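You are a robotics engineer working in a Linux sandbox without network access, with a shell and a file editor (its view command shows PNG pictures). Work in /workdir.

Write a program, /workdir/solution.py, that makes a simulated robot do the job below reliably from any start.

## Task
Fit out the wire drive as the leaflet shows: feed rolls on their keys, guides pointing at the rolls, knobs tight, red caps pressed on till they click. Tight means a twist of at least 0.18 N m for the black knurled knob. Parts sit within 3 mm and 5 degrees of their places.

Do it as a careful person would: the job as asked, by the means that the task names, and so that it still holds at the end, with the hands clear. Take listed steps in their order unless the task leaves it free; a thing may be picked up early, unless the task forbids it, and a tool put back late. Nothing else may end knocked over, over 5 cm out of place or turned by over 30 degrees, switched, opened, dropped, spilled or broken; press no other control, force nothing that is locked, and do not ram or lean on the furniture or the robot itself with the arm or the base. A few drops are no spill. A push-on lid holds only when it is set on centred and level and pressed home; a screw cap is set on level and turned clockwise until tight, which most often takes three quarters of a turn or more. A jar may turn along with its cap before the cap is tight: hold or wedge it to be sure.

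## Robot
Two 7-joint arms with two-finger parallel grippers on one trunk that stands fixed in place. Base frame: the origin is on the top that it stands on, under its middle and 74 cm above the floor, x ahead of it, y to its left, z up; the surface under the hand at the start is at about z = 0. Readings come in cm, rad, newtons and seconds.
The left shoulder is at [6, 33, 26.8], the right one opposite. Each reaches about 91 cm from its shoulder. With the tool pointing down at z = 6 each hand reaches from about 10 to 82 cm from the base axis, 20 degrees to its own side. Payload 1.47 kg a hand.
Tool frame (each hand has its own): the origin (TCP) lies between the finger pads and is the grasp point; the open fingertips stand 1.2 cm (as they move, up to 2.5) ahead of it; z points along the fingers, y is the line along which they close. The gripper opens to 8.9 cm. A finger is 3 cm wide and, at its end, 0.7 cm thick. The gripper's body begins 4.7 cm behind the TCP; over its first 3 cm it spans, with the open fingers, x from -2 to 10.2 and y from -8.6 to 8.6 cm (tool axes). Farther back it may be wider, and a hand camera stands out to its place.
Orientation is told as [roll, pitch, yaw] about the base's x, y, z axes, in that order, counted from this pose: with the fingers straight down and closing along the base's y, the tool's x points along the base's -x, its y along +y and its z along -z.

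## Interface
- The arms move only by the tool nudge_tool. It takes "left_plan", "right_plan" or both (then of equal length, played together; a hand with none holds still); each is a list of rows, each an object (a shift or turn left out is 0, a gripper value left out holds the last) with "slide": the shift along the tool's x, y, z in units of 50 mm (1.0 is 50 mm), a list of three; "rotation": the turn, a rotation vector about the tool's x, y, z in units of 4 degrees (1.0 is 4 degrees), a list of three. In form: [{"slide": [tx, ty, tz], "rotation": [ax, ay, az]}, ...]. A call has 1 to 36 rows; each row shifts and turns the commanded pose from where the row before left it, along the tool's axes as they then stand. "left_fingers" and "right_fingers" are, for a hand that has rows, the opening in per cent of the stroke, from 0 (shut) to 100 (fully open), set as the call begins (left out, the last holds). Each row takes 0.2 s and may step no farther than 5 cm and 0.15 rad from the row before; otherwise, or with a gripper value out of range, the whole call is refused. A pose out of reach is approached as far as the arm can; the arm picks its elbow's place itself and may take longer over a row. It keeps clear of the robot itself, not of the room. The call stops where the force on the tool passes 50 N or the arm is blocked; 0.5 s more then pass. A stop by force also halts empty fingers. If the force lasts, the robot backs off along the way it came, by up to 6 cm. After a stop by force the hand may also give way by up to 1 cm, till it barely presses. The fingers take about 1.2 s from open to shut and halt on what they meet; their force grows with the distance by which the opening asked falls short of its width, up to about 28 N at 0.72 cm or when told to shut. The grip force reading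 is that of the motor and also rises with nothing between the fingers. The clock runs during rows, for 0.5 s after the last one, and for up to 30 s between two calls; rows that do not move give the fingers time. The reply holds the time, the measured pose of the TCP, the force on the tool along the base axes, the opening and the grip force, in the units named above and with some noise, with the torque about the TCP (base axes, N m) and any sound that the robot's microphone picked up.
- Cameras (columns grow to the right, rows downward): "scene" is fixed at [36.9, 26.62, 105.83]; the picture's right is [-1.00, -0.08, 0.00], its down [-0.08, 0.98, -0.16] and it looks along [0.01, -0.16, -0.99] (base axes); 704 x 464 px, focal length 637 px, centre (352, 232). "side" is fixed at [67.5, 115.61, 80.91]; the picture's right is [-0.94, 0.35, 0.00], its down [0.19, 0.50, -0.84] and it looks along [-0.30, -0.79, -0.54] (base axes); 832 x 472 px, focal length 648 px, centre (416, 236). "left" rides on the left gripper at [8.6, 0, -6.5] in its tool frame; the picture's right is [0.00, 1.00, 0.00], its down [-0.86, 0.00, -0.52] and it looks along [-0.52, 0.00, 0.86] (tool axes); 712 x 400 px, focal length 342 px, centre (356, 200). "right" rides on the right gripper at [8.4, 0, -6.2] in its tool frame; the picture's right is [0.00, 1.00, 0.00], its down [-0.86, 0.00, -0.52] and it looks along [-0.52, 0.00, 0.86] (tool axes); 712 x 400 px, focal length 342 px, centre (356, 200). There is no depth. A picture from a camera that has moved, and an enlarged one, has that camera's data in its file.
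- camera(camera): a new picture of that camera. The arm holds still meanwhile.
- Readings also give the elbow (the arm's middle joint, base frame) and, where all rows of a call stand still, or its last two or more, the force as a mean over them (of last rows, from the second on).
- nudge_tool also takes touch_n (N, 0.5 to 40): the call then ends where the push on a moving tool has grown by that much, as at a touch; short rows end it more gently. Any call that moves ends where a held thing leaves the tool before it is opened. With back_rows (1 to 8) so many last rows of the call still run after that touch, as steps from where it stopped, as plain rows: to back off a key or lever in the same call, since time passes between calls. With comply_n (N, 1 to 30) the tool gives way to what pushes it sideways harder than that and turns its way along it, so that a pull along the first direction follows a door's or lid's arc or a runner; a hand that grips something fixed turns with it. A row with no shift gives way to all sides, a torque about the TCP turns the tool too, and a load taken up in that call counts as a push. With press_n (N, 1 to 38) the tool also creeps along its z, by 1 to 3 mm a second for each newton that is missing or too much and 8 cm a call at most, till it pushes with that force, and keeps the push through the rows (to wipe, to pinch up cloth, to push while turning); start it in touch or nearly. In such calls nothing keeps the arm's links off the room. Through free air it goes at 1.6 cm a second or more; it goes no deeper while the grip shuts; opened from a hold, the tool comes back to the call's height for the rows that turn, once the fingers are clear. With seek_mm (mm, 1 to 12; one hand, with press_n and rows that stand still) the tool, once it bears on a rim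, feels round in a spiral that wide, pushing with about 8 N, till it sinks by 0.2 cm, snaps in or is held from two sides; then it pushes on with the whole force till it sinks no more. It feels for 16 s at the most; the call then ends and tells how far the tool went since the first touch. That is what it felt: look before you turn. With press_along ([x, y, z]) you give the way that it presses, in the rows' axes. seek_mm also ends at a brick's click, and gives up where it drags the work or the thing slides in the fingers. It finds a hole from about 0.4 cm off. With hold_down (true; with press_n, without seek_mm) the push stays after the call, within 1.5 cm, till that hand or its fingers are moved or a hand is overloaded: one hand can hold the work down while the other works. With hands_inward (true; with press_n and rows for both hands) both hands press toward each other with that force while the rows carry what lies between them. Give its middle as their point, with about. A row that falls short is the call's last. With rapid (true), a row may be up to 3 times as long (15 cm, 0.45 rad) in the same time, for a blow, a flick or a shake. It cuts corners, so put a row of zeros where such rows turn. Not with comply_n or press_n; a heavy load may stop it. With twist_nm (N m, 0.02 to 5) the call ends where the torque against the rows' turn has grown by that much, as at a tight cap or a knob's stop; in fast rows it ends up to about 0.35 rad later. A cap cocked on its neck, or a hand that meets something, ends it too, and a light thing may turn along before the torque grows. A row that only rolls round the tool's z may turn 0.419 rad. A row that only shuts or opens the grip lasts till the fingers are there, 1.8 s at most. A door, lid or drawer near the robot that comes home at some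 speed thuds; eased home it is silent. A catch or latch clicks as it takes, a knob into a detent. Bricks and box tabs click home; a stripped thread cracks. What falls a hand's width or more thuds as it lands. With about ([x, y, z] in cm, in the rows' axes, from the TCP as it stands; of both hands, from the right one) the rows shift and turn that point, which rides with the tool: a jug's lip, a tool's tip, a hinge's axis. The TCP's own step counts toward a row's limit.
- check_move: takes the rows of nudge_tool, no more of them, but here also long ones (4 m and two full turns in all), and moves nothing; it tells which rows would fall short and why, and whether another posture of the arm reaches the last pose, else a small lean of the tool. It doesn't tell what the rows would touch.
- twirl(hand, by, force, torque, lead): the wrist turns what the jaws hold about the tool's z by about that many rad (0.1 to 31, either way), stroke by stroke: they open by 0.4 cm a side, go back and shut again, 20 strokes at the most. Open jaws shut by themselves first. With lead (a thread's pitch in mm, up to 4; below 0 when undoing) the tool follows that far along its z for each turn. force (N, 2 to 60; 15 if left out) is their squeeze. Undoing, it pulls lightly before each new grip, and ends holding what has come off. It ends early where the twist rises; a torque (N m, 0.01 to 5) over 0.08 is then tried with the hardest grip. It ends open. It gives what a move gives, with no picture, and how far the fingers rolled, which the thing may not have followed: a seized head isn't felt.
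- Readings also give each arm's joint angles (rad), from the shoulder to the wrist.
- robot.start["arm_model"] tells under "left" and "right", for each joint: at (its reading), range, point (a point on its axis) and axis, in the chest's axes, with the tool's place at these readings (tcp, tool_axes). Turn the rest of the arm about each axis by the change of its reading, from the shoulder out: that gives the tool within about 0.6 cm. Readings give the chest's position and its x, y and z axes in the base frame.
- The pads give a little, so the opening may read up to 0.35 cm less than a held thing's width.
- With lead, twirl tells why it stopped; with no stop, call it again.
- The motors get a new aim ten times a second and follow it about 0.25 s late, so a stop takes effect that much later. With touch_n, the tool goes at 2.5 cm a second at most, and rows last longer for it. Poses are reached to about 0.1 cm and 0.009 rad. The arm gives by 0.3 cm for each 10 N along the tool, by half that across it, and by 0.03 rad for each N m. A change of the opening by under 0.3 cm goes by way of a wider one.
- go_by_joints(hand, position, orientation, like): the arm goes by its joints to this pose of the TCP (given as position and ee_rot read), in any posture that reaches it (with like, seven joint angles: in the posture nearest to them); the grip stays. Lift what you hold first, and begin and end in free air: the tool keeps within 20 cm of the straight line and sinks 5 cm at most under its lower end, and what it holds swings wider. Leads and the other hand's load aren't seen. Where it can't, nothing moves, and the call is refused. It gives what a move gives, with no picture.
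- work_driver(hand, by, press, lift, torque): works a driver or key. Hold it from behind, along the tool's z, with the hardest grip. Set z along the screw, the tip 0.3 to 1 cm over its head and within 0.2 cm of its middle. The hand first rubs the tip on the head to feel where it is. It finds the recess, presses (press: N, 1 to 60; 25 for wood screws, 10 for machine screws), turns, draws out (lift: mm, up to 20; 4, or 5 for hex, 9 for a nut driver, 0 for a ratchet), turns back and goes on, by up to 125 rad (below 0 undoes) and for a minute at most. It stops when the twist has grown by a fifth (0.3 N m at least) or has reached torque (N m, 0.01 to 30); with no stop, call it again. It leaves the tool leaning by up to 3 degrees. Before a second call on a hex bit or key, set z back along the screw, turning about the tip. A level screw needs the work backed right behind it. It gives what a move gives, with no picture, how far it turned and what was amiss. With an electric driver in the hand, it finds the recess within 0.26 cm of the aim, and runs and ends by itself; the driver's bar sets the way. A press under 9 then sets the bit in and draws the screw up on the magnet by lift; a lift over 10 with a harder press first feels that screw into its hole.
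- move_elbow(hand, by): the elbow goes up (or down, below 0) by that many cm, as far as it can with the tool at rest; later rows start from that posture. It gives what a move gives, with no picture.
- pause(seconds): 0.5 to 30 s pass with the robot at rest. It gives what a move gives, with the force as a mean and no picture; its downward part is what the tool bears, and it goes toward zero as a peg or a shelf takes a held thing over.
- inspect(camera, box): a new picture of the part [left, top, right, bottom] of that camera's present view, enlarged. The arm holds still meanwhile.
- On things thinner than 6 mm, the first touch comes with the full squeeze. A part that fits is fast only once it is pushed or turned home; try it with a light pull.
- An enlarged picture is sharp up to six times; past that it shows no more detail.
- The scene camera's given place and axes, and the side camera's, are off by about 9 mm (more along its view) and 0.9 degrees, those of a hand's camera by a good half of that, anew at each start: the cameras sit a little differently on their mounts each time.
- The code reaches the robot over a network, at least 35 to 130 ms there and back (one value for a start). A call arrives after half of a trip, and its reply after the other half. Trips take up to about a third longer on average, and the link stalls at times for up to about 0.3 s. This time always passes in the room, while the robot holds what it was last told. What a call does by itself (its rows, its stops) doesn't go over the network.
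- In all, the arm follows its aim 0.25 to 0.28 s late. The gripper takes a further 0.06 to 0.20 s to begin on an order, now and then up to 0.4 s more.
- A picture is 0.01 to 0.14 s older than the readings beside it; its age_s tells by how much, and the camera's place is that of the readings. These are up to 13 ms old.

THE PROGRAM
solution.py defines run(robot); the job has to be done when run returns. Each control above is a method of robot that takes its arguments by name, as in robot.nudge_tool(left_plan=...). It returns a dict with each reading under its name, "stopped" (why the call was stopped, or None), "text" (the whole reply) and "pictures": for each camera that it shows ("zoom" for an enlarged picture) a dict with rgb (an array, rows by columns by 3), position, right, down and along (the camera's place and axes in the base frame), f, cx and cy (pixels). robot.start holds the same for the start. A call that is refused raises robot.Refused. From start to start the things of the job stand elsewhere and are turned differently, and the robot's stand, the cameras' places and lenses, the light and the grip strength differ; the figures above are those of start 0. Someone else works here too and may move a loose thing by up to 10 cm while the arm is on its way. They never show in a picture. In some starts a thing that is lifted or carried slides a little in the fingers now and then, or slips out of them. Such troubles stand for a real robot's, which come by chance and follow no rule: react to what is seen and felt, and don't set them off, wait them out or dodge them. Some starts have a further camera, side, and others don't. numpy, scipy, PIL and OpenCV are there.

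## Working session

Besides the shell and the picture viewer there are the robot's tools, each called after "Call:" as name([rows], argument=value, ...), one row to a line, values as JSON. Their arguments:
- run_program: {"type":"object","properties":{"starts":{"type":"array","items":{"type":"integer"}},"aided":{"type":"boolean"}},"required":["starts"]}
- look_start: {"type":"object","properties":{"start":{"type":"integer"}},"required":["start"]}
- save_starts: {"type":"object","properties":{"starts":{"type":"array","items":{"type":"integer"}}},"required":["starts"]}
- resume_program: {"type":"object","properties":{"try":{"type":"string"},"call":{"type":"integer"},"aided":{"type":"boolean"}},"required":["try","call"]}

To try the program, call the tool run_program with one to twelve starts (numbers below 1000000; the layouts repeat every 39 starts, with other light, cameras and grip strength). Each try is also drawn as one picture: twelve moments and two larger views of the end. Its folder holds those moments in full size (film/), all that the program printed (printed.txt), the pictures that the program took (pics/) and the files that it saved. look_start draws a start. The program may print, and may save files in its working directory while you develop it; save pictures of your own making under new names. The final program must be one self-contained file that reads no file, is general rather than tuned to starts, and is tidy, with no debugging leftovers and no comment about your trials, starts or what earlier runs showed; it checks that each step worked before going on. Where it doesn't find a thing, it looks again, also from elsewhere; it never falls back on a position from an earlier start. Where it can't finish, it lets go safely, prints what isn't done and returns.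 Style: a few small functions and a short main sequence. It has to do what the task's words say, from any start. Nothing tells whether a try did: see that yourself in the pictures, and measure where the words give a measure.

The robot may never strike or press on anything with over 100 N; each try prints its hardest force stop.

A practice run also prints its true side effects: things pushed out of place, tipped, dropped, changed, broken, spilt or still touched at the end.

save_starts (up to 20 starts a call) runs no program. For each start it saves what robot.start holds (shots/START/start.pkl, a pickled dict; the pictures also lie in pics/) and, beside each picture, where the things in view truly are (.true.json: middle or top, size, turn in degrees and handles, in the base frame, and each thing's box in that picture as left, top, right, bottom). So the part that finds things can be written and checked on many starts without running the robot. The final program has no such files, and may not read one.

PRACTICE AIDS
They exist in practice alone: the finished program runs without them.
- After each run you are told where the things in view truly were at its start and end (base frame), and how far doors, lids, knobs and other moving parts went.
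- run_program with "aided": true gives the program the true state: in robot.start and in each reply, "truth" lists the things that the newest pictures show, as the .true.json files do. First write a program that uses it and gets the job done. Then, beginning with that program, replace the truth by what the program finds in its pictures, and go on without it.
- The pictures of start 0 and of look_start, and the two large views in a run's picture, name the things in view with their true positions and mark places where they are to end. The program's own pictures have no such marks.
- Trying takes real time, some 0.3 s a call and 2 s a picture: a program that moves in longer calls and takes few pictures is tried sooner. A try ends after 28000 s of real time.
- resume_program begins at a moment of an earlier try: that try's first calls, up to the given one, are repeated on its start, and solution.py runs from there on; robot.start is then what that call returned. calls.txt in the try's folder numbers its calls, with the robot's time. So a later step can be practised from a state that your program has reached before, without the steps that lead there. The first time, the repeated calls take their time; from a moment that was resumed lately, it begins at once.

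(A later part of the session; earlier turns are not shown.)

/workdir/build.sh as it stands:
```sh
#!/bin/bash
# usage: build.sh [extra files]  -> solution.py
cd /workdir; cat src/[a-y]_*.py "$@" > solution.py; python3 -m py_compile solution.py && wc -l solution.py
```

```bash
cd /workdir; cat src/g_* src/h_*
```

```text
# ---------------------------------------------------------------- the bench

class Camera:
    """A camera whose pose is given with each look, since the one in its pictures is a little off."""

    def __init__(self, robot, name):
        self.robot, self.name, self.first = robot, name, View.of(robot.start["pictures"][name])

    def field(self, T):
        """What the camera takes in from the pose T."""
        return View(self.first.shade, T, self.first.f, self.first.centre)

    def look(self, T, point=None, half=3.0, blockers=()):
        """A new picture from the pose T, enlarged round the point if one is given."""
        if point is None:
            return View.of(self.robot.camera(camera=self.name)["pictures"][self.name], T, blockers)
        view = self.field(T)
        size = view.size * np.clip(2 * half * view.scale(point) / view.size[1], 1 / 6, 1)
        corner = np.clip(view.project(point) - size / 2, 0, view.size - size)
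        picture = self.robot.inspect(camera=self.name, box=[int(edge) for edge in (*corner, *(corner + size))])
        return View.of(picture["pictures"]["zoom"], T, blockers)


class Hand(Arm):
    """An arm with its camera, and what it holds."""

    def __init__(self, robot, name):
        super().__init__(robot, name)
        self.camera, self.hold = Camera(robot, name), None
        self.mount = inv(self.tool) @ self.camera.first.T

    @property
    def holding(self):
        return self.hold is not None and self.opening > self.hold.width - 0.5

    def look(self, point=None, half=3.0):
        return self.camera.look(self.tool @ self.mount, point, half, placed(finger_solids(self.opening), self.tool))

    def viewpoints(self, point, away, yaws, pitches):
        """Tool poses from which the camera looks at the point."""
        back = pose(*-apply(self.mount, (0, 0, away)))
        return np.array([pose(*point, 0, pitch, yaw) @ DOWN @ back for yaw, pitch in product(yaws, pitches)])


class Bench:
    """What is known of the table and the things on it; one hand works there and the other stands aside."""

    def __init__(self, robot):
        self.scene, self.hand, self.other = Camera(robot, "scene"), Hand(robot, "left"), Hand(robot, "right")
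        self.drive, self.leaflet, self.loose, self.fitted = None, None, [], []
        self.chance = np.random.default_rng(0)

    def fixtures(self):
        """What stands fixed on the table, and the wall behind it. An unseen leaflet may stand anywhere in its row."""
        D = self.drive
        slope, width = (D @ pose(0, 9, -PLATE), 40) if self.leaflet is None else (self.leaflet, 21.5)
        return TRUNK + [box(D, (-10.8, 10.8), (-5, 5), (-PLATE, 0)), box(D, (-11, 11), (-6, 6), (-PLATE, -7.1)),
                        post(D @ pose(z=-3.9, rx=-pi / 2), 2.9, (4, 14)),
                        box(D @ RACK, (-5.2, 5.2), (-2.4, 2.4), (0, 1.3)),
                        box(slope @ LEAN, (-width, width), (-0.3, 15), (0, 31.5)),
                        box(D, (-200, 200), (42, 99), (-20, 200))]

    def screens(self):
        """What may hide the table from the working hand's camera."""
        return self.fixtures() + self.hand.column + self.other.column

    def solids(self, but=None):
        """Everything that the working hand has to keep clear of, the table first."""
        parts = [solid for part in self.loose + self.fitted if part is not but for solid in part.solids()]
        return [TABLE_TOP] + self.fixtures() + pins(self.drive) + parts + self.other.solids()

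    def missing(self):
        found = Counter(part.kind for part in self.loose + self.fitted if part.quality)
        return list(Counter(kind for kind, _ in JOB) - found)

    def swapped(self):
        """The bench as it would be with the other hand at work."""
        bench = copy(self)
        bench.hand, bench.other = self.other, self.hand
        return bench

    def travel(self, q):
        """Take the working arm to the joint angles; a posture that it fails to reach is shunned from then on."""
        hand = self.hand
        balls = hand_balls(hand.opening, hand.hold and hand.hold.balls())
        hand.shunned.append(q)
        for _ in range(4):
            if all(hand.swing(via) for via in route(hand, hand.q, q, self.solids(), balls)):
                hand.shunned.pop()
                return
        raise Failed(f"the {hand.name} arm does not take the posture that is needed")

    def visit(self, goals, costs=0.0):
        """Take the empty hand to the handiest of the goals; False if it can reach none."""
        hand, solids = self.hand, self.solids()
        cost, q = postures_for(hand, solids, goals, goals)
        cost = np.where(gap(solids + hand.guard, goals, hand_balls(hand.opening)) > 1.5, cost + costs, np.inf)
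        for i in np.argsort(cost)[:min(3, np.isfinite(cost).sum())]:
            try:
                self.travel(q[i])
            except Failed as failure:
                note("Trying another way:", failure)
                continue
            hand.rest()
            return True
        return False

    def park(self):
        """Fold the working arm up over its foot, side on to the drive if there is room for that."""
        hand, solids = self.hand, self.solids()
        if hand.parked is None:
            q = np.array([[turn, *FOLDED, hand.q[6]] for turn in span(2.8, 0.1)])
            tools = hand.forward(q)
            room = np.minimum(hand.link_gap(solids, q), gap(solids, tools, hand_balls(hand.opening)))
            facing = unit(tools[:, :2, 3] - hand.foot[:2, 3]) @ unit(self.drive[:2, 3] - hand.foot[:2, 3])
            hand.parked = q[np.argmin(np.abs(facing) + 0.2 * np.abs(q[:, 0] - hand.q[0]) - np.minimum(room, 2.5))]
        self.travel(hand.parked)

    def change_hands(self):
        self.park()
        self.hand, self.other = self.other, self.hand


# ---------------------------------------------------------------- finding the drive

def drive_guesses(view):
    """Poses at which the picture looks most like the plate, with its dark sockets and collars."""
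    x, y = np.meshgrid(span(10, 0.25), span(4.25, 0.25))
    collars = np.hypot(np.abs(x) - 3.4, np.abs(y) - 1.9)
    sockets = (np.abs((x + 3.9) % 7.8 - 3.9) < 0.75) & (np.abs(y) < 0.56)
    pattern = cv2.GaussianBlur(np.float32(1 - sockets - (collars < 1.1) + 0.7 * (collars < 0.55)), (0, 0), 0.8)
    level = np.stack([*np.meshgrid(span(50, 0.25), span(50, 0.25)), np.zeros((401, 401))], -1)
    middle, guesses = view.onto(view.centre, PLATE), []
    for yaw in circle(45) / 2:
        T = pose(*middle, rz=yaw)
        top = cv2.GaussianBlur(view.at(view.project(apply(T, level))).mean(2), (0, 0), 0.6)
        _, score, _, (column, row) = cv2.minMaxLoc(cv2.matchTemplate(top, pattern, cv2.TM_CCOEFF_NORMED))
        guesses.append((score, T @ pose(column * 0.25 - 40, row * 0.25 - 45.75)))
    guesses = [T for _, T in sorted(guesses, key=lambda guess: -guess[0])]
    return [T for i, T in enumerate(guesses) if all(apart(T, earlier) > 5 for earlier in guesses[:i])][:3]


def fit_drive(view, guess, doubt, spread):
    turns = [guess @ pose(rz=turn) for turn in span(0.08, 0.04)]
    shifts = grid(span(doubt, 0.25), span(doubt, 0.25), span(spread[2], 0.8))
    T = match(view.patch(guess[:3, 3], 14, 5), DRIVE, turns, shifts, pins(guess))[0]
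    return refine(view, DRIVE, T, spread, pins(T), reaches=(0.4, 0.3, 0.2, 0.1, 0.07, 0.05))


def find_drive(bench):
    """Look for the drive with the scene camera; draw the arms in and aside where they hide it."""
    scene = bench.scene
    for aside in (0, 12, -24, None):
        for guess in drive_guesses(scene.look(scene.first.T)):
            view = scene.look(scene.first.T, guess[:3, 3], 12)
            fit = max((fit_drive(view, guess @ pose(rz=turn), 0.75, (1, 1, 0, 0, 0, 0.1)) for turn in (0, pi)),
                      key=lambda fit: fit.support)
            note("drive", fit.support)
            if fit.support > 0.5:
                return fit.pose
        for hand in (bench.hand, bench.other) if aside is not None else ():
            x, y = hand.tool[:2, 3] - hand.foot[:2, 3]
            inward = min(0, 28 - np.hypot(x, y))
            hand.glide(pose(*apply(pose(rz=np.arctan2(y, x)), (inward, aside, 3))) @ hand.tool, 1, touch_n=8)
    raise Failed("the drive was not found")


def fit_leaflet(view, drive):
    """The pose of the leaflet's foot at which its dark drawings best fit the picture, and how well they do."""
    sheet = grid(span(19.5, 1.5), [0], 14 + span(13.5, 1.5))
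    ink = sum(dark * np.exp(-((sheet[:, 0] - x) / 4) ** 2 - ((sheet[:, 2] - z) / 2.7) ** 2) for x, z, dark in DRAWINGS)
    ink = unit(ink - ink.mean())
    best = drive @ pose(0, 19, -PLATE)
    grey, cm = view.shade.mean(2), view.scale(apply(best @ LEAN, (0, 0, 14)))
    grey[view.blocked([], 0)] = np.median(grey)
    darkness = np.clip(cv2.GaussianBlur(grey, (0, 0), 4 * cm) - cv2.GaussianBlur(grey, (0, 0), 0.9 * cm), -0.2, 0.4)
    for half, step, turn in ((21, 1.4, 0.45), (1.5, 0.3, 0.08)):
        tries = []
        shifts = grid(span(half, step), span(0.7 * half, 0.7 * step), [0])
        for yaw in span(turn, turn / 7):
            points = apply(best @ pose(rz=yaw) @ LEAN, sheet) + (shifts @ best[:3, :3].T)[:, None]
            seen = cv2.remap(darkness, np.float32(view.project(points)), None, cv2.INTER_LINEAR)
            scores = unit(seen - seen.mean(1, keepdims=True)) @ ink
            tries.append((scores.max(), best @ pose(*shifts[scores.argmax()], rz=yaw)))
        score, best = max(tries, key=lambda tried: tried[0])
    return best @ pose(y=-0.9), score


def find_leaflet(bench):
    """Look for the leaflet behind the drive, so as to keep clear of it."""
    hand, fits, turns = bench.hand, [], span(0.6, 0.3)
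    for across, away in ((0, 42), (-8, 48), (8, 48), (0, 36)):
        goals = hand.viewpoints(apply(bench.drive, (across, 24, 0)), away, yaw_of(bench.drive) + pi / 2 + turns,
                                (0, -0.2, 0.2))
        if bench.visit(goals, np.repeat(np.abs(turns), 3)):
            fits.append(fit_leaflet(hand.look(), bench.drive))
            note("leaflet", *fits[-1])
            if fits[-1][1] > 0.66 or any(apart(fits[-1][0], earlier) < 2.5 for earlier, _ in fits[:-1]):
                return fits[-1][0]
    raise Failed("the leaflet was not found")


def calibrate(bench):
    """Look at the drive from all sides, and solve for the camera's place on the hand and the drive's pose."""
    hand, sights, leeway = bench.hand, [], span(0.45, 0.15)
    for yaw in yaw_of(bench.drive) + circle(6) + pi / 2:
        aim = bench.drive[:3, 3] + apply(pose(rz=yaw), (0, 3 * (-1) ** len(sights), 0))
        if bench.visit(hand.viewpoints(aim, 17.5, yaw + leeway, (0, 0.25)),
                       np.add.outer(3 * np.abs(leeway), (0, 0.5)).ravel()):
            view = hand.look(bench.drive[:3, 3], 7.5)
            fit = fit_drive(view, bench.drive, 3, (1, 1, 1.6, 0.05, 0.05, 0.1))
            if fit.support > 0.6:
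                sights.append((view, fit))
    if len(sights) < 4:
        raise Failed(f"the {hand.name} camera has not seen enough of the drive")

    def drive(x):
        return bench.drive @ pose(x[6], x[7], rz=x[8])

    def errors(x):
        return np.concatenate([fit.errors(view, view.T @ inv(view.T @ pose(*x[:6])) @ drive(x)) for view, fit in sights])

    x = settle(errors, np.array([1, 1, 2, 0.03, 0.03, 0.03, 3, 3, 0.1]), 0.04, 12)
    note("calibration", x, np.median(np.abs(errors(x))), [round(fit.support, 2) for _, fit in sights])
    if np.median(np.abs(errors(x))) > 0.05:
        raise Failed(f"the {hand.name} camera's pictures of the drive disagree")
    hand.mount, bench.drive = hand.mount @ pose(*x[:6]), drive(x)
    return sights


def find_key(sights, shaft):
    """The angle at which the brass key stands on the shaft."""
    angles = circle(360)
    key = np.r_[grid([0.9], span(0.1, 0.05), (0.5, 0.7, 0.9)), grid((0.78, 0.85), span(0.1, 0.05), [1.1])]
    points = np.array([apply(shaft @ pose(rz=angle), key) for angle in angles])
    score, weight = 0.0, 0.1
    for view, fit in sights:
        r, _, b = view.at(view.project(apply(fit.pose, points))).mean(1).T
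        x, y, _ = apply(inv(fit.pose @ shaft), view.eye)
        facing = np.cos(angles - np.arctan2(y, x)).clip(0) ** 2
        score, weight = score + facing * (r - b - np.median(r - b)), weight + facing
    score = ndimage.gaussian_filter1d(score / weight, 4, mode="wrap")
    if score.max() < 0.2:
        raise Failed("a shaft's key was not found")
    return angles[score.argmax()]


# ---------------------------------------------------------------- finding the parts

SURE = 0.63  # the share of a part's edges that a picture has to bear out


def look_at_table(bench, point=None, half=3.0):
    """A picture of the working hand, with the colour of the open table in it."""
    view = bench.hand.look(point, half)
    pixels = view.pixels()[::10, ::10]
    ground = view.onto(pixels, 0.05)
    free = ((np.abs(apply(inv(bench.drive), ground)[..., :2]) < (45, 28)).all(-1)
            & ~hidden(bench.screens() + view.blockers, view.eye, ground))
    colours = view.at(pixels)[free if free.sum() > 100 else free | True]
    view.table = np.median(colours[:, 1]) + np.median(colours - colours[:, 1:2], 0)
    return view


def patches(view, screens, near):
    """Tone and place of each patch on the table that may be a part."""
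    ground = view.onto(view.pixels(), 1.0)
    free = ~view.blocked(screens, 0.4) & (norm(ground - near, axis=-1) < 60) & (norm(ground - view.eye, axis=-1) < 65)
    tones, cm = view.tones.copy(), view.scale(view.onto(view.centre, 0))
    blue = cv2.GaussianBlur(view.shade[..., 2] - view.shade[..., 0], (0, 0), 0.15 * cm)
    table = free * tones[TABLE] + 1e-3
    blue -= cv2.GaussianBlur(blue * table, (0, 0), 2 * cm) / cv2.GaussianBlur(table, (0, 0), 2 * cm)
    tones[GREY] = (blue > 0.06) * (tones[GREY] + tones[TABLE])
    for tone in range(TABLE):
        labels, _ = ndimage.label(ndimage.binary_opening((tones[tone] > 0.5) & free, iterations=1 + int(cm / 12)))
        for label, window in enumerate(ndimage.find_objects(labels), 1):
            points = ground[window][labels[window] == label]
            if 0.6 < len(points) / view.scale(points.mean(0)) ** 2 < 45:
                yield tone, points.mean(0)


def examine(view, kind, poses, doubt, screens):
    """The part of this kind that best fits the picture, within doubt of one of the poses."""
    middle = Part(kind, poses[0]).middle
    around = middle + grid(span(4, 1), span(4, 1), [0.6])
    screens = [solid for solid in screens + view.blockers if hidden([solid], view.eye, around).any()]
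    view = View(view.shade, view.T, view.f, view.centre, view.table, screens)
    small = view.patch(middle, doubt + kind.size + 1.5, 9)
    T, score = match(small, kind.shape, poses, grid(span(doubt, 0.15), span(doubt, 0.15), [0]), (), 0.35)
    x, y, z = Part(kind, T).middle
    if score < 0.3 or distance(screens, np.array([[x, y, 0.4 if z < 1.9 else z]]))[0] < 0.4:
        return Part(kind, T, 0.0)
    fit = refine(view, kind.shape, T, (0.5, 0.5, 0, 0, 0, 0.2 * (kind.spins == 2 or abs(T[2, 2]) < 0.9)),
                 reaches=(0.3, 0.2, 0.1, 0.06))
    faces = kind.shape.seen(fit.pose, view.eye, screens)[1]
    u, v = np.clip(small.project(apply(fit.pose, kind.shape.spots[faces])) + 0.5, 0, small.size - 1).astype(int).T
    tone = small.tones[kind.shape.tones[faces], v, u].sum() / (faces.sum() + 1)
    shown = fit.count / kind.shape.seen(fit.pose, view.eye)[0].sum()
    note("  examined", kind.name, fit.pose, score, fit.support, tone, shown)
    return Part(kind, fit.pose, fit.support * min(1, tone / 0.6) * min(1, shown / 0.65))


def identify(bench, view, kinds, point):
    """The part of one of these kinds that best fits the picture at the point, upright or lying."""
    in_rack, found = (np.abs(apply(inv(bench.drive @ RACK), point)[:2]) < (5, 2)).all(), []
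    for lying in range(1 if in_rack else 2):
        for kind in kinds:
            for rest in kind.rests[1:] if lying else kind.rests[:1]:
                middle = Part(kind, rest).middle
                x, y, _ = view.onto(view.project(point), middle[2])
                yaws = circle(1 if kind.spins > 2 and abs(rest[2, 2]) > 0.9 else int(15 * kind.size))
                poses = [pose(x, y, 0.2 * in_rack, rz=yaw) @ pose(*-middle[:2]) @ rest for yaw in yaws]
                found.append(examine(view, kind, poses, 1.5, bench.screens()))
                found[-1].quality -= 0.07 * lying
        if max(part.quality for part in found) > 0.85:
            break
    return max(found, key=lambda part: part.quality)


def in_sight(view, screens, points):
    """Whether a part at each of the points would lie wholly in the picture, with its middle in the clear."""
    around = points[..., None, :] + grid((-2.5, 2.5), (-2.5, 2.5), [1])
    return view.shows(around).all(-1) & ~hidden(screens + view.blockers, view.eye, points)


def notice(bench):
    """Add the missing parts that the hand sees from where it is, after a closer look at each."""
    view = look_at_table(bench)
    guesses = [([kind for kind in KINDS if (kind.shape.tones == tone).mean() > 0.1], point)
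               for tone, point in patches(view, bench.screens(), bench.drive[:3, 3])]
    guesses += [((INLET, MIDDLE, OUTLET), slot) for slot in apply(bench.drive @ RACK, grid((-4, 0, 4), [0], [2]))]
    for kinds, point in guesses:
        known = [solid for part in bench.loose for solid in part.solids()]
        if (set(kinds) & set(bench.missing()) and distance(known, point[None])[0] > 0.3
                and in_sight(view, bench.screens(), point)):
            part = identify(bench, look_at_table(bench, point, 1.5 + max(kind.size for kind in kinds)), kinds, point)
            if part.quality > SURE and part.kind in bench.missing() and distance(known, part.middle[None])[0] > 0.3:
                note("found", part.kind.name, part.pose, part.quality)
                bench.loose.append(part)


def search(bench, near=None, views=12):
    """Look over the table, each time where most is still unseen and first near the given point, till all is found."""
    hand, screens = bench.hand, bench.screens()
    points = apply(bench.drive, grid(span(46, 2), span(32, 2) - 4, [0.8 - PLATE]))
    points = points[distance(screens, points) > 0.8]
    unseen = np.exp(-(norm(points - bench.drive[:3, 3], axis=1) / 30) ** 2)
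    if near is not None:
        unseen += 10 * np.exp(-(norm(points[:, :2] - near[:2], axis=1) / 12) ** 2)
    neighbours = np.exp(-(norm(points[:, None] - points, axis=2) / 8) ** 2)

    def seen_from(tool):
        view, blockers = hand.camera.field(tool @ hand.mount), screens + placed(finger_solids(hand.opening), tool)
        return in_sight(view, blockers, points) & (norm(points - view.eye, axis=1) < 45)

    for _ in range(views):
        if not bench.missing():
            return
        best = (neighbours @ unseen).argmax()
        goals = hand.viewpoints(points[best], 30, circle(8) + bench.chance.random(), (0.55, 0.25, -0.1))
        gains = np.array([unseen[seen_from(goal)].sum() for goal in goals])
        if bench.visit(goals, -5 * gains / (gains.max() + 1e-9)):
            notice(bench)
            unseen[seen_from(hand.tool)] *= 0.2
        unseen *= 1 - 0.5 * neighbours[best]


def find_keyway(view, T):
    """A feed roll's pose, turned so that x points to its keyway: a quarter turn from the stamp, where that shows."""
    angles = circle(360)

    def shade(xs, ys):
        points = np.array([apply(T @ pose(rz=angle), grid(xs, ys, [1.19])) for angle in angles])
        return view.at(view.project(points)).mean(2).reshape(360, len(xs), len(ys))

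    stamp = shade(span(0.66, 0.03), span(0.2, 0.04) - 1.24)
    score = (ndimage.grey_closing(stamp, (1, 7, 5)) - stamp - 0.08).clip(0, 0.12).mean((1, 2))
    note("keyway", score.max())
    if score.max() < 0.025:
        ring = shade((0.86, 0.9, 0.94), [0]).mean((1, 2))
        notch, flank = (ndimage.uniform_filter1d(ring, width, mode="wrap") for width in (22, 10))
        score = np.sqrt(((np.roll(flank, 20) - notch) * (np.roll(flank, -20) - notch)).clip(0))
    return T @ pose(rz=angles[ndimage.gaussian_filter1d(score, 2, mode="wrap").argmax()])
```

```bash
cd /workdir; cat src/i_* src/j_*
```

```text
# ---------------------------------------------------------------- planning a transfer

PLAY = 0.6  # how much wider than a part the fingers open round it
LIFT, DROP = 1.3, 4.5  # how far the hand goes straight up or down where it takes a part, and where it leaves it
TILTS = [0] + [side * tilt for tilt in (0.25, 0.52, 0.79, 1.05, 1.3, pi / 2, 2.1, 2.36) for side in (1, -1)]


@dataclass
class Transfer:
    """A way of taking a part to a goal: the tool's pose in the part's frame, and the postures at both ends."""
    hand: Hand
    kind: Kind
    grasp: np.ndarray
    width: float
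    goal: np.ndarray
    pick: np.ndarray
    place: np.ndarray
    cost: float

    def balls(self):
        """The part as it rides on the tool."""
        return self.kind.balls(inv(self.grasp))


def on_drive(T):
    return T[2, 3] > PLATE - 2


def lift_for(T):
    return DROP if on_drive(T) else LIFT


def grasps(kind):
    """Cost, width and tool poses of each way to hold the part, the plainest first."""
    ways = []
    for (rank, (pinch, width)), tilt, aside in product(enumerate(kind.pinches), TILTS, (0, 0.6, -0.6, 1.1, -1.1)):
        tool = pinch @ pose(ry=tilt) @ DOWN @ pose(aside, 0, 0.45 - fingertip(width))
        ways.append((0.8 * rank + 4 * abs(tilt) + 1.5 * abs(aside), width,
                     np.array([pose(rz=spin) for spin in circle(kind.spins)]) @ tool))
    return sorted(ways, key=lambda way: way[0])


def backed_off(tool, rise, length=6.0):
    """The tool so far on its way out from the work: straight up by rise, then back along itself."""
    return pose(z=min(rise, length)) @ tool @ pose(z=min(0, rise - length))


def crowding(solids, tools, rise, width):
    """The cost of having the hand so near other things on its way out from each of the tool poses."""
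    cost, fingers = np.full(len(tools), np.inf), finger_balls(width + PLAY)
    free = (np.abs(tools[:, 2, 1]) < 0.1) & (gap([TABLE_TOP], tools, hand_balls(width)) > 0.12)
    if free.any():
        way = np.array([backed_off(tools[free], rise, length) for length in (0, 0.3, 0.6, 1, 1.5, 2, 3, 4.5, 6)])
        room = np.minimum(gap(solids[1:], way, fingers), gap(solids, way, BODY) - 0.3).min(0)
        cost[free] = np.where(room > 0.08, 3 * np.maximum(0, 0.8 - room), np.inf)
    return cost


def plan_transfer(bench, part, goals):
    """The best way to take the part straight to one of the goals, or None."""
    hand, kind, solids, best, lowest = bench.hand, part.kind, bench.solids(part), None, np.inf
    poses, rises = [part.pose, *goals], [lift_for(part.pose)] + [DROP] * len(goals)
    unfit = np.where(np.subtract.outer(range(kind.spins), range(kind.spins)) % (kind.spins // kind.twins), np.inf, 0)

    def totals(costs):
        return costs[0][:, None] + costs[1:, None] + unfit

    for plainness, width, tools in grasps(kind)[:1 if kind is KNOB and on_drive(goals[0]) else None]:
        if plainness > lowest - 1.5:
            break
        costs, postures = np.full((len(poses), kind.spins), np.inf), np.zeros((len(poses), kind.spins, 7))
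        for cost, T, rise in zip(costs, poses, rises):
            if T is part.pose or np.isfinite(costs[0]).any():
                cost[:] = crowding(solids + hand.guard + placed(kind.solids[1:], T), T @ tools, rise, width)
        eyes = (backed_off(part.pose @ tools, rises[0]) @ hand.mount)[:, :3, 3]
        costs[0] += 3 * hidden(bench.screens(), part.middle + (0, 0, 0.5), eyes)
        for cost, q, T, rise in zip(costs, postures, poses, rises):
            free = np.isfinite(cost)
            if free.any() and np.isfinite(totals(costs)).any():
                effort, q[free] = postures_for(hand, solids, T @ tools[free], backed_off(T @ tools[free], rise))
                cost[free] += effort
        total = plainness + totals(costs)
        n, i, k = np.unravel_index(total.argmin(), total.shape)
        if total.min() < lowest:
            lowest = total.min()
            best = Transfer(hand, kind, tools[i], width, goals[n] @ tools[k] @ inv(tools[i]), postures[0, i],
                            postures[n + 1, k], lowest + 5 * (not on_drive(goals[n])))
    return best


def free_spot(bench):
    """A place on the table with room all round, within easy reach."""
    points = apply(bench.drive, grid(span(32, 2), span(16, 2), [-PLATE]))
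    room = distance(bench.solids()[1:] + bench.hand.guard, points[:, None] + [(0, 0, 1), (0, 0, 10)], 15)
    reach = np.abs(norm(points - bench.hand.foot[:3, 3], axis=1) - 40)
    return points[np.argmax(np.minimum(room, (8, 15)).sum(1) - 0.2 * reach)]


def plan(bench, part, goal):
    """A transfer straight to the goal, or else to a free spot where the part is easier to take, upright if it can be."""
    kind, spot = part.kind, free_spot(bench)
    turned = [pose(*spot, rz=turn) for turn in circle(6) + bench.chance.random()]
    lying = [T @ rest for rest in kind.rests[1:3] for T in turned]
    return (plan_transfer(bench, part, [goal]) or plan_transfer(bench, part, turned) or plan_transfer(
        bench, part, [T for T in lying if plan_transfer(bench, Part(kind, T), [goal])] or lying))


def carrying_cost(bench, part, transfer):
    """How much the way between the transfer's two ends speaks against it: a part is best carried low."""
    hand, balls = bench.hand, hand_balls(transfer.width, transfer.balls())
    try:
        way = np.array([transfer.pick, *route(hand, transfer.pick, transfer.place, bench.solids(part), balls)])
    except Failed:
        return 30
    return 0.15 * max(0, hand.forward(np.linspace(way[:-1], way[1:], 6))[..., 2, 3].max() - 25)


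def choose(bench, parts, goal):
    """The handiest of the parts and the transfer for it, if any; with the other hand where that does much better."""
    best, lowest = (parts[0], None), np.inf
    for (trial, handicap), part in product(((bench, 0), (bench.swapped(), 2)), parts):
        transfer = plan(trial, part, goal) if lowest > 4.5 else None
        cost = transfer.cost + handicap + carrying_cost(trial, part, transfer) if transfer else np.inf
        if cost < lowest:
            best, lowest = (part, transfer), cost
    return best


def plan_put_down(bench, hold):
    """Give what the hand holds a new goal, at a free spot on the table."""
    spot, solids = free_spot(bench), bench.solids()
    goals = np.array([pose(*spot, rz=turn) @ rest for rest in hold.kind.rests for turn in circle(12)])
    tools = goals @ hold.grasp
    effort, q = postures_for(bench.hand, solids, tools, backed_off(tools, DROP))
    cost = effort + crowding(solids + bench.hand.guard, tools, DROP, hold.width) + 10 * (goals[:, 2, 2] < 0.9)
    if np.isinf(cost).all():
        raise Failed(f"there is nowhere to put the {hold.kind.name} down")
    hold.goal, hold.place = goals[cost.argmin()], q[cost.argmin()]


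def plan_drag(bench, part):
    """The tool's pose with the shut fingertips on the part, the posture above, and a shift into the open; or None."""
    hand, balls, around = bench.hand, part.kind.balls(part.pose), bench.solids(part)
    solids = around + hand.guard
    shifts = np.array([apply(pose(rz=angle), (length, 0, 0)) for angle in circle(24) for length in (3, 5, 7)])
    ways = np.array([[pose(*shift * share) for share in np.linspace(0, 1, 8)] for shift in shifts])
    room = gap(solids[1:], ways, balls)
    merit = np.where(room.min(1) > np.minimum(room[:, 0] - 0.1, 0.2), room[:, -1] - 0.1 * norm(shifts, axis=1), -np.inf)
    top = pose(*part.middle[:2], balls[:, 2].max())
    tilts, asides = np.array([(tilt, 1.2 * np.sign(tilt) + aside) for tilt in TILTS[:7] for aside in (0, 0.6, -0.6)]).T
    tools = np.array([top @ pose(ry=tilt, rz=yaw) @ DOWN @ pose(aside, 0, -fingertip(0))
                      for tilt, aside in zip(tilts, asides) for yaw in circle(24)])
    plainness = np.repeat(4 * np.abs(tilts) + np.abs(asides), 24) + crowding(solids, tools, LIFT, 0)
    tools, plainness = tools[np.isfinite(plainness)], plainness[np.isfinite(plainness)]
    for i in np.argsort(-merit)[:min(12, np.isfinite(merit).sum()) if len(tools) else 0]:
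        cost = plainness + np.max([crowding(solids, way @ tools, LIFT, 0) for way in ways[i, 1::2]], 0)
        effort, q = postures_for(hand, around, tools, backed_off(tools, LIFT))
        cost += effort + postures_for(hand, around, ways[i, -1] @ tools, tools)[0]
        if np.isfinite(cost).any():
            return tools[cost.argmin()], q[cost.argmin()], shifts[i]
    return None


# ---------------------------------------------------------------- handling the parts

def withdraw(hand, rise):
    """Leave the work: straight up, then back along the tool."""
    tool = hand.tool
    hand.move(backed_off(tool, rise, rise), 0.5, touch_n=12)
    hand.move(backed_off(tool, rise))


def measure(bench, part):
    """Bring the pose of the part, and those of its neighbours, up to date from just above it."""
    kind, screens, view = part.kind, bench.screens(), look_at_table(bench)
    for other in bench.loose:
        if other is not part and apart(other.pose, part.pose) < 10 and in_sight(view, screens, other.middle):
            seen = examine(view, other.kind, [other.pose], 0.6, screens)
            other.pose = seen.pose if seen.quality > SURE else other.pose
    view = look_at_table(bench, part.middle, kind.size + 1.5)
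    seen = examine(view, kind, [part.pose], 1.0, screens)
    if seen.quality < 0.8 and not on_drive(part.pose):
        seen = max(seen, identify(bench, view, [kind], part.middle), key=lambda one: one.quality + 0.1 * (one is seen))
    note("measured", seen.quality, seen.pose, "was", part.pose, true_near(kind, seen.pose))
    if seen.quality < SURE - 0.1:
        bench.loose.remove(part)
        raise Failed(f"the {kind.name} is not where it was seen")
    part.pose = find_keyway(view, seen.pose) if kind is FEED_ROLL and seen.upright else seen.pose


def drag(bench, part):
    """Put the shut fingertips on a part that is too hemmed in to be gripped, and slide it into the open."""
    if not plan_drag(bench, part):
        bench.change_hands()
    hand = bench.hand
    hand.grip(0)
    for _ in range(2):
        way = plan_drag(bench, part)
        if not way:
            part.quality = 0
            raise Failed(f"the {part.kind.name} lies where the hands cannot get at it")
        tool, q, shift = way
        bench.travel(q)
        hand.rest()
        measure(bench, part)
    note("drag", tool, shift)
    hand.move(backed_off(tool, LIFT, LIFT), touch_n=6)
    hand.glide(pose(z=-0.8) @ tool, 0.15, touch_n=2)
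    hand.glide(pose(*shift) @ hand.tool, 0.25, press_n=3, press_along=hand.down)
    bench.loose.remove(part)
    withdraw(hand, LIFT)
    search(bench, part.middle + shift)


def approach(bench, kind, goal):
    """Bring the open hand over a part of this kind, with a plan that fits what it sees there; None if it had to drag."""
    parts = sorted((part for part in bench.loose if part.kind is kind), key=lambda part: not part.quality)
    if not parts:
        raise Failed(f"no {kind.name} has been found")
    for _ in range(5):
        part, transfer = choose(bench, parts, goal)
        if transfer is None:
            return drag(bench, part)
        note("plan", transfer.hand.name, transfer.cost, part.pose @ transfer.grasp, inv(bench.drive) @ transfer.goal)
        hand = transfer.hand
        if hand is not bench.hand:
            bench.change_hands()
        hand.grip(transfer.width + PLAY)
        bench.travel(transfer.pick)
        hand.rest()
        planned, parts = part.pose, [part]
        measure(bench, part)
        solids = bench.solids(part) + hand.guard
        if (apart(planned, part.pose) < 1.5 and norm(turn_of(inv(planned) @ part.pose)) < 0.15 and
                crowding(solids, (part.pose @ transfer.grasp)[None], lift_for(part.pose), transfer.width)[0] < np.inf):
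            return part, transfer
    raise Failed(f"the {kind.name} could not be measured")


def take(bench, part, transfer):
    """Grip the part and lift it."""
    hand, tool, rise = bench.hand, part.pose @ transfer.grasp, lift_for(part.pose)
    bench.loose.remove(part)
    touched = hand.glide(backed_off(tool, rise, rise), touch_n=5) or hand.glide(tool, 0.3, touch_n=4)
    arrived = not touched and apart(hand.tool, tool) < 0.35
    if arrived:
        hand.grip(0)
    if not arrived or abs(hand.opening - transfer.width) > 0.3:
        hand.shunned.append(transfer.pick)
        hand.grip(max(hand.opening, transfer.width) + PLAY)
        withdraw(hand, rise)
        raise Failed(f"the fingers did not get the {part.kind.name}")
    x, _, z = (inv(tool) @ hand.tool)[:3, 3]
    transfer.grasp = transfer.grasp @ pose(x, 0, z)
    hand.hold = transfer
    withdraw(hand, rise)


def check_hold(hand):
    """See how the part sits in the fingers, and allow for it if it has slid; returns by how much it has."""
    hold, shape = hand.hold, hand.hold.kind.shape
    expected, pads = hand.tool @ inv(hold.grasp), hand.tool @ pose(z=fingertip(hold.width) - 0.45)
    middle = Part(hold.kind, expected).middle
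    view = hand.look(middle, hold.kind.size + 1.5)
    small, fit = view.patch(middle, hold.kind.size + 2.5, 14), Fit(expected, -1)
    sunk, anywhere = grid([0], [0], span(0.5, 0.05) - 0.5), grid(span(1.2, 0.1), [0], span(1.2, 0.1)) @ pads[:3, :3].T
    for shifts, swing, handicap in ((np.zeros((1, 3)), 0, 0), (sunk, 0, 0.02), (anywhere, 0.6, 0.18)):
        if fit.support + handicap < 0.95:
            swings = [pads @ pose(ry=angle) @ inv(pads) @ expected for angle in span(swing, 0.06)]
            spread = 0.04 + swing / 3, 0.04, 0.1 + swing / 3, 0.01, 0.02 + swing / 8, 0.02
            other = refine(view, shape, match(small, shape, swings, shifts)[0], spread, axes=pads)
            note("held", other.support, fit.count, inv(pads) @ other.pose @ inv(expected) @ pads, true_near(hold.kind, expected), middle)
            fit = other if other.support > fit.support + handicap else fit
    moved = view.project(apply(fit.pose, shape.spots)) - view.project(apply(expected, shape.spots))
    slid = norm(moved, axis=1).max() / view.scale(middle)
    note("slid", slid)
    if slid > 0.15:
        hold.grasp = inv(fit.pose) @ hand.tool
    return slid


def carry(bench):
    """Take what the hand holds to just above its goal."""
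    hand, hold = bench.hand, bench.hand.hold
    bench.travel(hold.place)
    hand.move(pose(z=DROP) @ hold.goal @ hold.grasp)
    if not hand.holding:
        raise Failed(f"the {hold.kind.name} has slipped out")
    if check_hold(hand) > 0.15:
        hand.move(pose(z=DROP) @ hold.goal @ hold.grasp, touch_n=6)


def lower(hand):
    """Bring the part down till it touches; returns how far above its goal it then stands."""
    tool = hand.hold.goal @ hand.hold.grasp
    hand.move(pose(z=3.3) @ tool, touch_n=6)
    hand.glide(pose(z=-0.4) @ tool, 0.15, touch_n=5 if on_drive(hand.hold.goal) else 2)
    note("lowered", inv(hand.hold.goal) @ hand.tool @ inv(hand.hold.grasp))
    return hand.tool[2, 3] - tool[2, 3]


def release(bench):
    """Let go of the part at its goal."""
    hand, hold = bench.hand, bench.hand.hold
    hand.grip(hold.width + PLAY)
    (bench.fitted if on_drive(hold.goal) else bench.loose).append(Part(hold.kind, hold.goal))
    hand.hold = None
    withdraw(hand, DROP)


def put_down(bench):
    """Set what the hand holds on its goal on the table."""
    carry(bench)
    lower(bench.hand)
    release(bench)


def insert(hand):
    """Lower the part onto its pin or into its socket, feeling for the way in if it meets the rim."""
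    hold = hand.hold
    seat, height = (hold.goal @ hold.grasp)[2, 3], lower(hand)
    rim = {KNOB: 0.9, CAP: 0.5}.get(hold.kind, 0.2)
    if height > rim:
        hand.nudge([{}] * 2, press_n=10, seek_mm=3, press_along=hand.down)
        note("sought", inv(hold.goal) @ hand.tool @ inv(hold.grasp))
    if hand.tool[2, 3] - seat > rim + 0.15 or not hand.holding:
        withdraw(hand, DROP)
        raise Failed(f"the {hold.kind.name} did not go in")


def tighten(hand):
    """Screw the knob down till it takes more than the twist that is asked for; undo it if it jams on the way."""
    seat = (hand.hold.goal @ hand.hold.grasp)[2, 3]
    for _ in range(6):
        stopped = hand.call("twirl", hand=hand.name, by=31, force=25, torque=TIGHT, lead=1.0)
        note("twirled", inv(hand.hold.goal) @ hand.tool @ inv(hand.hold.grasp))
        if stopped and "torque" in stopped and hand.tool[2, 3] < seat + 0.45:
            return
    for _ in range(6):
        if hand.call("twirl", hand=hand.name, by=-31, force=40, lead=-1.0):
            break
    hand.grip(0)
    withdraw(hand, DROP)
    raise Failed("the knob did not screw down")


def mount(bench):
    """Set what the hand holds on the drive."""
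    hand = bench.hand
    carry(bench)
    hand.heard = ""
    insert(hand)
    if hand.hold.kind is KNOB:
        tighten(hand)
    release(bench)


def press_home(bench, cap):
    """Push on the cap with the shut fingertips; True if it has clicked."""
    hand = bench.hand
    hand.grip(0)
    tools = np.array([cap.pose @ pose(z=1.5 + fingertip(0), rz=yaw) @ DOWN for yaw in circle(12)])
    if not bench.visit(pose(z=3) @ tools):
        raise Failed("the cap is out of reach")
    tool = min(tools, key=lambda tool: norm(turn_of(inv(tool) @ hand.tool)))
    hand.glide(tool, 0.3, touch_n=3)
    for force in (15, 25, 35):
        hand.nudge([{}] * 10, press_n=force)
        if "snap" in hand.heard:
            break
    height = hand.tool[2, 3] - tool[2, 3]
    note("pressed", height, hand.heard)
    withdraw(hand, DROP)
    return "snap" in hand.heard and abs(height) < 0.3


def seen_home(bench, part):
    """Whether a picture shows the part on its seat; one that leaves a doubt is followed by others from elsewhere."""
    hand, shape, solids = bench.hand, part.kind.shape, bench.solids(part)[1:]
    for yaw in [None, *circle(3)]:
        if yaw is None or bench.visit(hand.viewpoints(part.middle, 16, yaw + span(0.6, 0.3), (0.1, 0.35))):
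            view = hand.look(part.middle, part.kind.size + 1.5)
            fit = refine(view, shape, part.pose, (0.05, 0.05, 0.1, 0, 0, 0), solids)
            note("seated", fit.support, fit.count, inv(part.pose) @ fit.pose, true_near(part.kind, part.pose), part.middle)
            if fit.support > SURE and apart(fit.pose, part.pose) < 0.3:
                return True
    return False


def secure(bench):
    """Check the part that was set on last, and press it home if it is a cap. A knob was checked by its twist."""
    part = bench.fitted[-1]
    if not (press_home(bench, part) if part.kind is CAP else part.kind is KNOB or seen_home(bench, part)):
        bench.loose.append(bench.fitted.pop())
        raise Failed(f"the {part.kind.name} is not home")


def recover(bench):
    """After a failed step: put down what is still held, and find again what is lost."""
    hand = bench.hand
    if hand.holding:
        plan_put_down(bench, hand.hold)
        put_down(bench)
    hand.hold, near = None, hand.tool[:3, 3]
    search(bench, near)
    if bench.missing():
        bench.change_hands()
        search(bench, near)


def fit(bench, kind, goal):
    """One step of the leaflet, tried till it has worked."""
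    count, failed = len(bench.fitted), False
    for _ in range(12):
        try:
            if failed:
                recover(bench)
            failed, found = False, len(bench.fitted) == count and approach(bench, kind, goal)
            if found:
                take(bench, *found)
                (mount if on_drive(found[1].goal) else put_down)(bench)
            if len(bench.fitted) > count:
                return secure(bench)
        except Failed as failure:
            print(f"Trying again: {failure}.")
            note("FAILED", failure)
            failed = True
    raise Failed(f"the {kind.name} could not be fitted")


def prepare(bench):
    """Find the drive, its keys, the leaflet and the parts; returns each part's goal in the leaflet's order."""
    bench.drive = find_drive(bench)
    bench.hand, bench.other = sorted((bench.hand, bench.other), key=lambda hand: apart(hand.foot, bench.drive))
    for _ in range(2):
        bench.change_hands()
        sights = calibrate(bench)
    keys = [find_key(sights, shaft) for shaft in SHAFTS]
    note("keys", np.degrees(keys), bench.drive)
    bench.leaflet = find_leaflet(bench)
    search(bench)
    return [(kind, bench.drive @ seat @ pose(rz=key)) for (kind, seat), key in zip_longest(JOB, keys, fillvalue=0)]


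def stand_clear(bench):
    """Put down whatever is still held, and take the hand away."""
    try:
        if bench.hand.holding:
            plan_put_down(bench, bench.hand.hold)
            put_down(bench)
        if bench.drive is not None:
            bench.park()
    except Failed as failure:
        print(f"The hand is not clear: {failure}.")


def run(robot):
    bench = Bench(robot)
    try:
        for kind, goal in prepare(bench):
            note("=====", len(bench.fitted), kind.name)
            fit(bench, kind, goal)
        print("The drive is fitted out.")
    except Failed as failure:
        print(f"Stopped: {failure}. Not fitted: {', '.join(kind.name for kind, _ in JOB[len(bench.fitted):])}.")
    stand_clear(bench)
```

```bash
cd /workdir; cat tmp/dev.py tmp/drop1.py tmp/lib.py tmp/show.sh tmp/sub.py
```

```text
# ---- development wrapper
import pickle, time, traceback
np.set_printoptions(precision=3, suppress=True, linewidth=170)
LOG = []
STATE = {}
def six(T): return np.r_[T[:3,3],np.degrees(Rotation.from_matrix(T[:3,:3]).as_euler('xyz'))]
def note(*a):
    if a[0] == '  examined': return
    t = STATE['spy'].trace; t.write('    # ' + ' '.join(str(six(x)) if getattr(x, 'shape', 0) == (4, 4) else f'{x:.3f}' if isinstance(x, (float, np.floating)) else str(x) for x in a).replace('np.float64', '') + '\n'); t.flush()
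NAMES={'silver feed roll':FEED_ROLL,'black pressure roll':PRESSURE_ROLL,'green inlet guide':INLET,'white double guide':MIDDLE,'brass outlet guide':OUTLET,'black knurled knob':KNOB,'yellow bridge':BRIDGE,'red axle cap':CAP}
def true_near(kind,T):
    c=[t for t in STATE['truth'] or [] if NAMES.get(t['name']) is kind]
    if c:
        t=min(c,key=lambda t:norm(t['centre']-T[:3,3])); return ['true']+[t[k] for k in('centre','yaw','tilt')]
_look = Camera.look
def _logged(self, T, point=None, half=3.0, blockers=()):
    import sys
    v = _look(self, T, point, half, blockers); b = STATE.get('bench')
    fr = sys._getframe(1)
    while fr.f_code.co_name in ('look', 'look_at_table'): fr = fr.f_back
    h = next((h for h in (b.hand, b.other) if h.name == self.name), None) if b else None
    LOG.append(dict(k=len(LOG), cam=self.name, tag=fr.f_code.co_name, T=v.T, f=v.f, centre=v.centre, point=point, tool=h and h.tool, opening=h and h.opening,
        drive=b and b.drive, leaflet=b and b.leaflet, half=half, mount=h and h.mount, hold=h and h.hold and (h.hold.kind.name, h.hold.grasp), truth=STATE.get('truth'),
        loose=b and [(p.kind.name, p.pose) for p in b.loose], fitted=b and [(p.kind.name, p.pose) for p in b.fitted]))
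    STATE['k'] = len(LOG) - 1
    return v
Camera.look = _logged
_init = Bench.__init__
def _binit(self, robot):
    _init(self, robot); STATE['bench'] = self
Bench.__init__ = _binit
class Spy:
    def __init__(s, r): s.r, s.start, s.Refused = r, r.start, r.Refused; s.n = 0; STATE['truth'] = r.start.get('truth'); STATE['spy'] = s; s.trace = open('trace.txt', 'w')
    def __getattr__(s, k):
        def f(**a):
            try: out = getattr(s.r, k)(**a); s.n += 1
            except s.Refused as e: s.trace.write(f'    # REFUSED {k} {e}\n'); raise
            if k in ('camera', 'inspect'): STATE['truth'] = out.get('truth')
            h = a.get('hand') or ('left' if 'left_plan' in a else 'right')
            s.trace.write(f"{s.n} {k[:5]} {({x: np.round(y, 2).tolist() for x, y in a.items() if 'plan' not in x and x not in ('like', 'position', 'orientation', 'hand', 'camera', 'box')}) or ''} " + (f"pic {len(LOG)}" if k in ('camera', 'inspect') else ' '.join(str(out.get(x)) for x in ('time', h + '_position', h + '_ee_rot', h + '_force', h + '_width')) + ' ' + str(out.get('stopped') or '')[:150]
                + (f" dq {np.abs(np.subtract(a['like'], out[h + '_joint angles'])).max():.2f}" if 'like' in a else '')
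                + ' ' + str({x: str(y)[:120] for x, y in out.items() if x not in ('text', 'pictures', 'truth', 'time', 'stopped') and not x.startswith(('left_', 'right_', 'chest', 'stopped')) and 'joints allow' not in x} or '')) + '\n'); s.trace.flush()
            return out
        return f
_run = run
def run(robot):
    t = time.process_time()
    try: _run(Spy(robot))
    except Exception as e: print(repr(e), [f"{x.name}:{x.lineno}" for x in traceback.extract_tb(e.__traceback__)])
    finally:
        pickle.dump(LOG, open('log.pkl', 'wb')); print('cpu', round(time.process_time() - t), 'pictures', len(LOG), 'calls', STATE['spy'].n)
import builtins
_SAID = Counter()
def print(*a):
    s = ' '.join(map(str, a)); _SAID[s] += 1
    if _SAID[s] == 1 and (len(_SAID) < 7 or not s.startswith('Trying')): builtins.print(s[:260])

def _run(robot):
    bench = Bench(robot); rng = np.random.default_rng(int(abs(robot.start['left_position'][0]) * 100))
    steps = prepare(bench); skip = [0, 0, 2, 4, 7][rng.integers(5)]
    for n, (kind, goal) in enumerate(steps):
        try:
            if n < skip:
                fit(bench, kind, goal); continue
            found = approach(bench, kind, goal)
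            if not found: continue
            take(bench, *found); hand = bench.hand; hold = hand.hold
            if not on_drive(hold.goal):
                put_down(bench); continue
            bench.travel(hold.place)
            p = apply(bench.drive, (rng.uniform(-11, 11), rng.uniform(-6, 6), rng.uniform(6, 9)))
            hand.move(pose(*(p - (hand.tool @ inv(hold.grasp))[:3, 3])) @ hand.tool, touch_n=5)
            hand.grip(hold.width + 1.5); hand.hold = None
            for yaw in rng.uniform(0, 6.3) + np.array([0, 2.5]):
                if bench.visit(hand.viewpoints(bench.drive[:3, 3], 24, yaw + span(0.9, 0.3), (0.3, 0.5))):
                    dropped(bench)
            note("DROPPED", kind.name, apply(inv(bench.drive), p), [(apply(inv(bench.drive), t['centre']).round(1), t['tilt']) for t in STATE['truth'] if NAMES.get(t['name']) is kind])
        except Failed as f:
            note("FAILED", f)
            try: recover(bench) if bench.hand.holding else None
            except Failed: pass
            bench.hand.hold = None
def dropped(bench): look_at_table(bench, bench.drive[:3, 3], 9)
import sys,glob,os,time,json,pickle
sys.path.insert(0,'/workdir/tmp')
import u
from mont import mont
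exec(compile(''.join(open(f).read() for f in sorted(glob.glob('/workdir/src/[a-y]_*.py'))),'solution','exec'))
def note(*a): pass
def true_near(*a): pass
np.set_printoptions(precision=3,suppress=True,linewidth=170)
def rgb_of(view): return np.clip(np.exp(view.shade)-8,0,255).astype(np.uint8)[:,:,::-1].copy()
def draw(view,items,half=None,size=380,blockers=()):
    if half: view=view.patch(apply(items[0][1],items[0][0].spots.mean(0)),half,size/2/half)
    im=rgb_of(view)
    for shape,T in items:
        e,_=shape.seen(T,view.eye,blockers)
        for p in view.project(apply(T,shape.points[e])): cv2.circle(im,tuple(np.round(p*8).astype(int).tolist()),9,(255,0,255),-1,cv2.LINE_AA,3)
    return im
def six(T): return np.r_[T[:3,3],np.degrees(Rotation.from_matrix(T[:3,:3]).as_euler('xyz'))]
def runlog(run):
    L=pickle.load(open(f'/workdir/runs/{run}/log.pkl','rb'))
    fs=[f for f in sorted(glob.glob(f'/workdir/runs/{run}/pics/*.png'),key=lambda f:int(os.path.basename(f).split('_')[0])) if not os.path.basename(f).startswith('000_')]
    for l,f in zip(L,fs[len(fs)-len(L):] if len(fs)>len(L) else fs): l['file']=f
    return L
def viewof(l): return View(np.log(np.float32(cv2.imread(l['file'])[:,:,::-1])+8),l['T'],l['f'],l['centre'])
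class Fake:
    def __init__(s,n): s.start=pickle.load(open(f'/workdir/shots/{n%39}/start.pkl','rb'))
show () 
{ 
    n=$(grep -n "$2" runs/$1/trace.txt | head -1 | cut -d: -f1);
    sed -n "$((n-$3)),$((n+$4))p" runs/$1/trace.txt | cut -c1-${5:-150} | sed 's/  */ /g';
    echo
}
def sub(f,a,b):
    f=f if '/' in f else __import__('glob').glob(f'/workdir/src/{f}_*.py')[0]
    s=open(f).read(); assert s.count(a)==1,(f,a,s.count(a)); open(f,'w').write(s.replace(a,b))
```

```bash
cd /workdir; ./build.sh tmp/dev.py; cp -r src tmp/src_v5
```

```text
1656 solution.py
```

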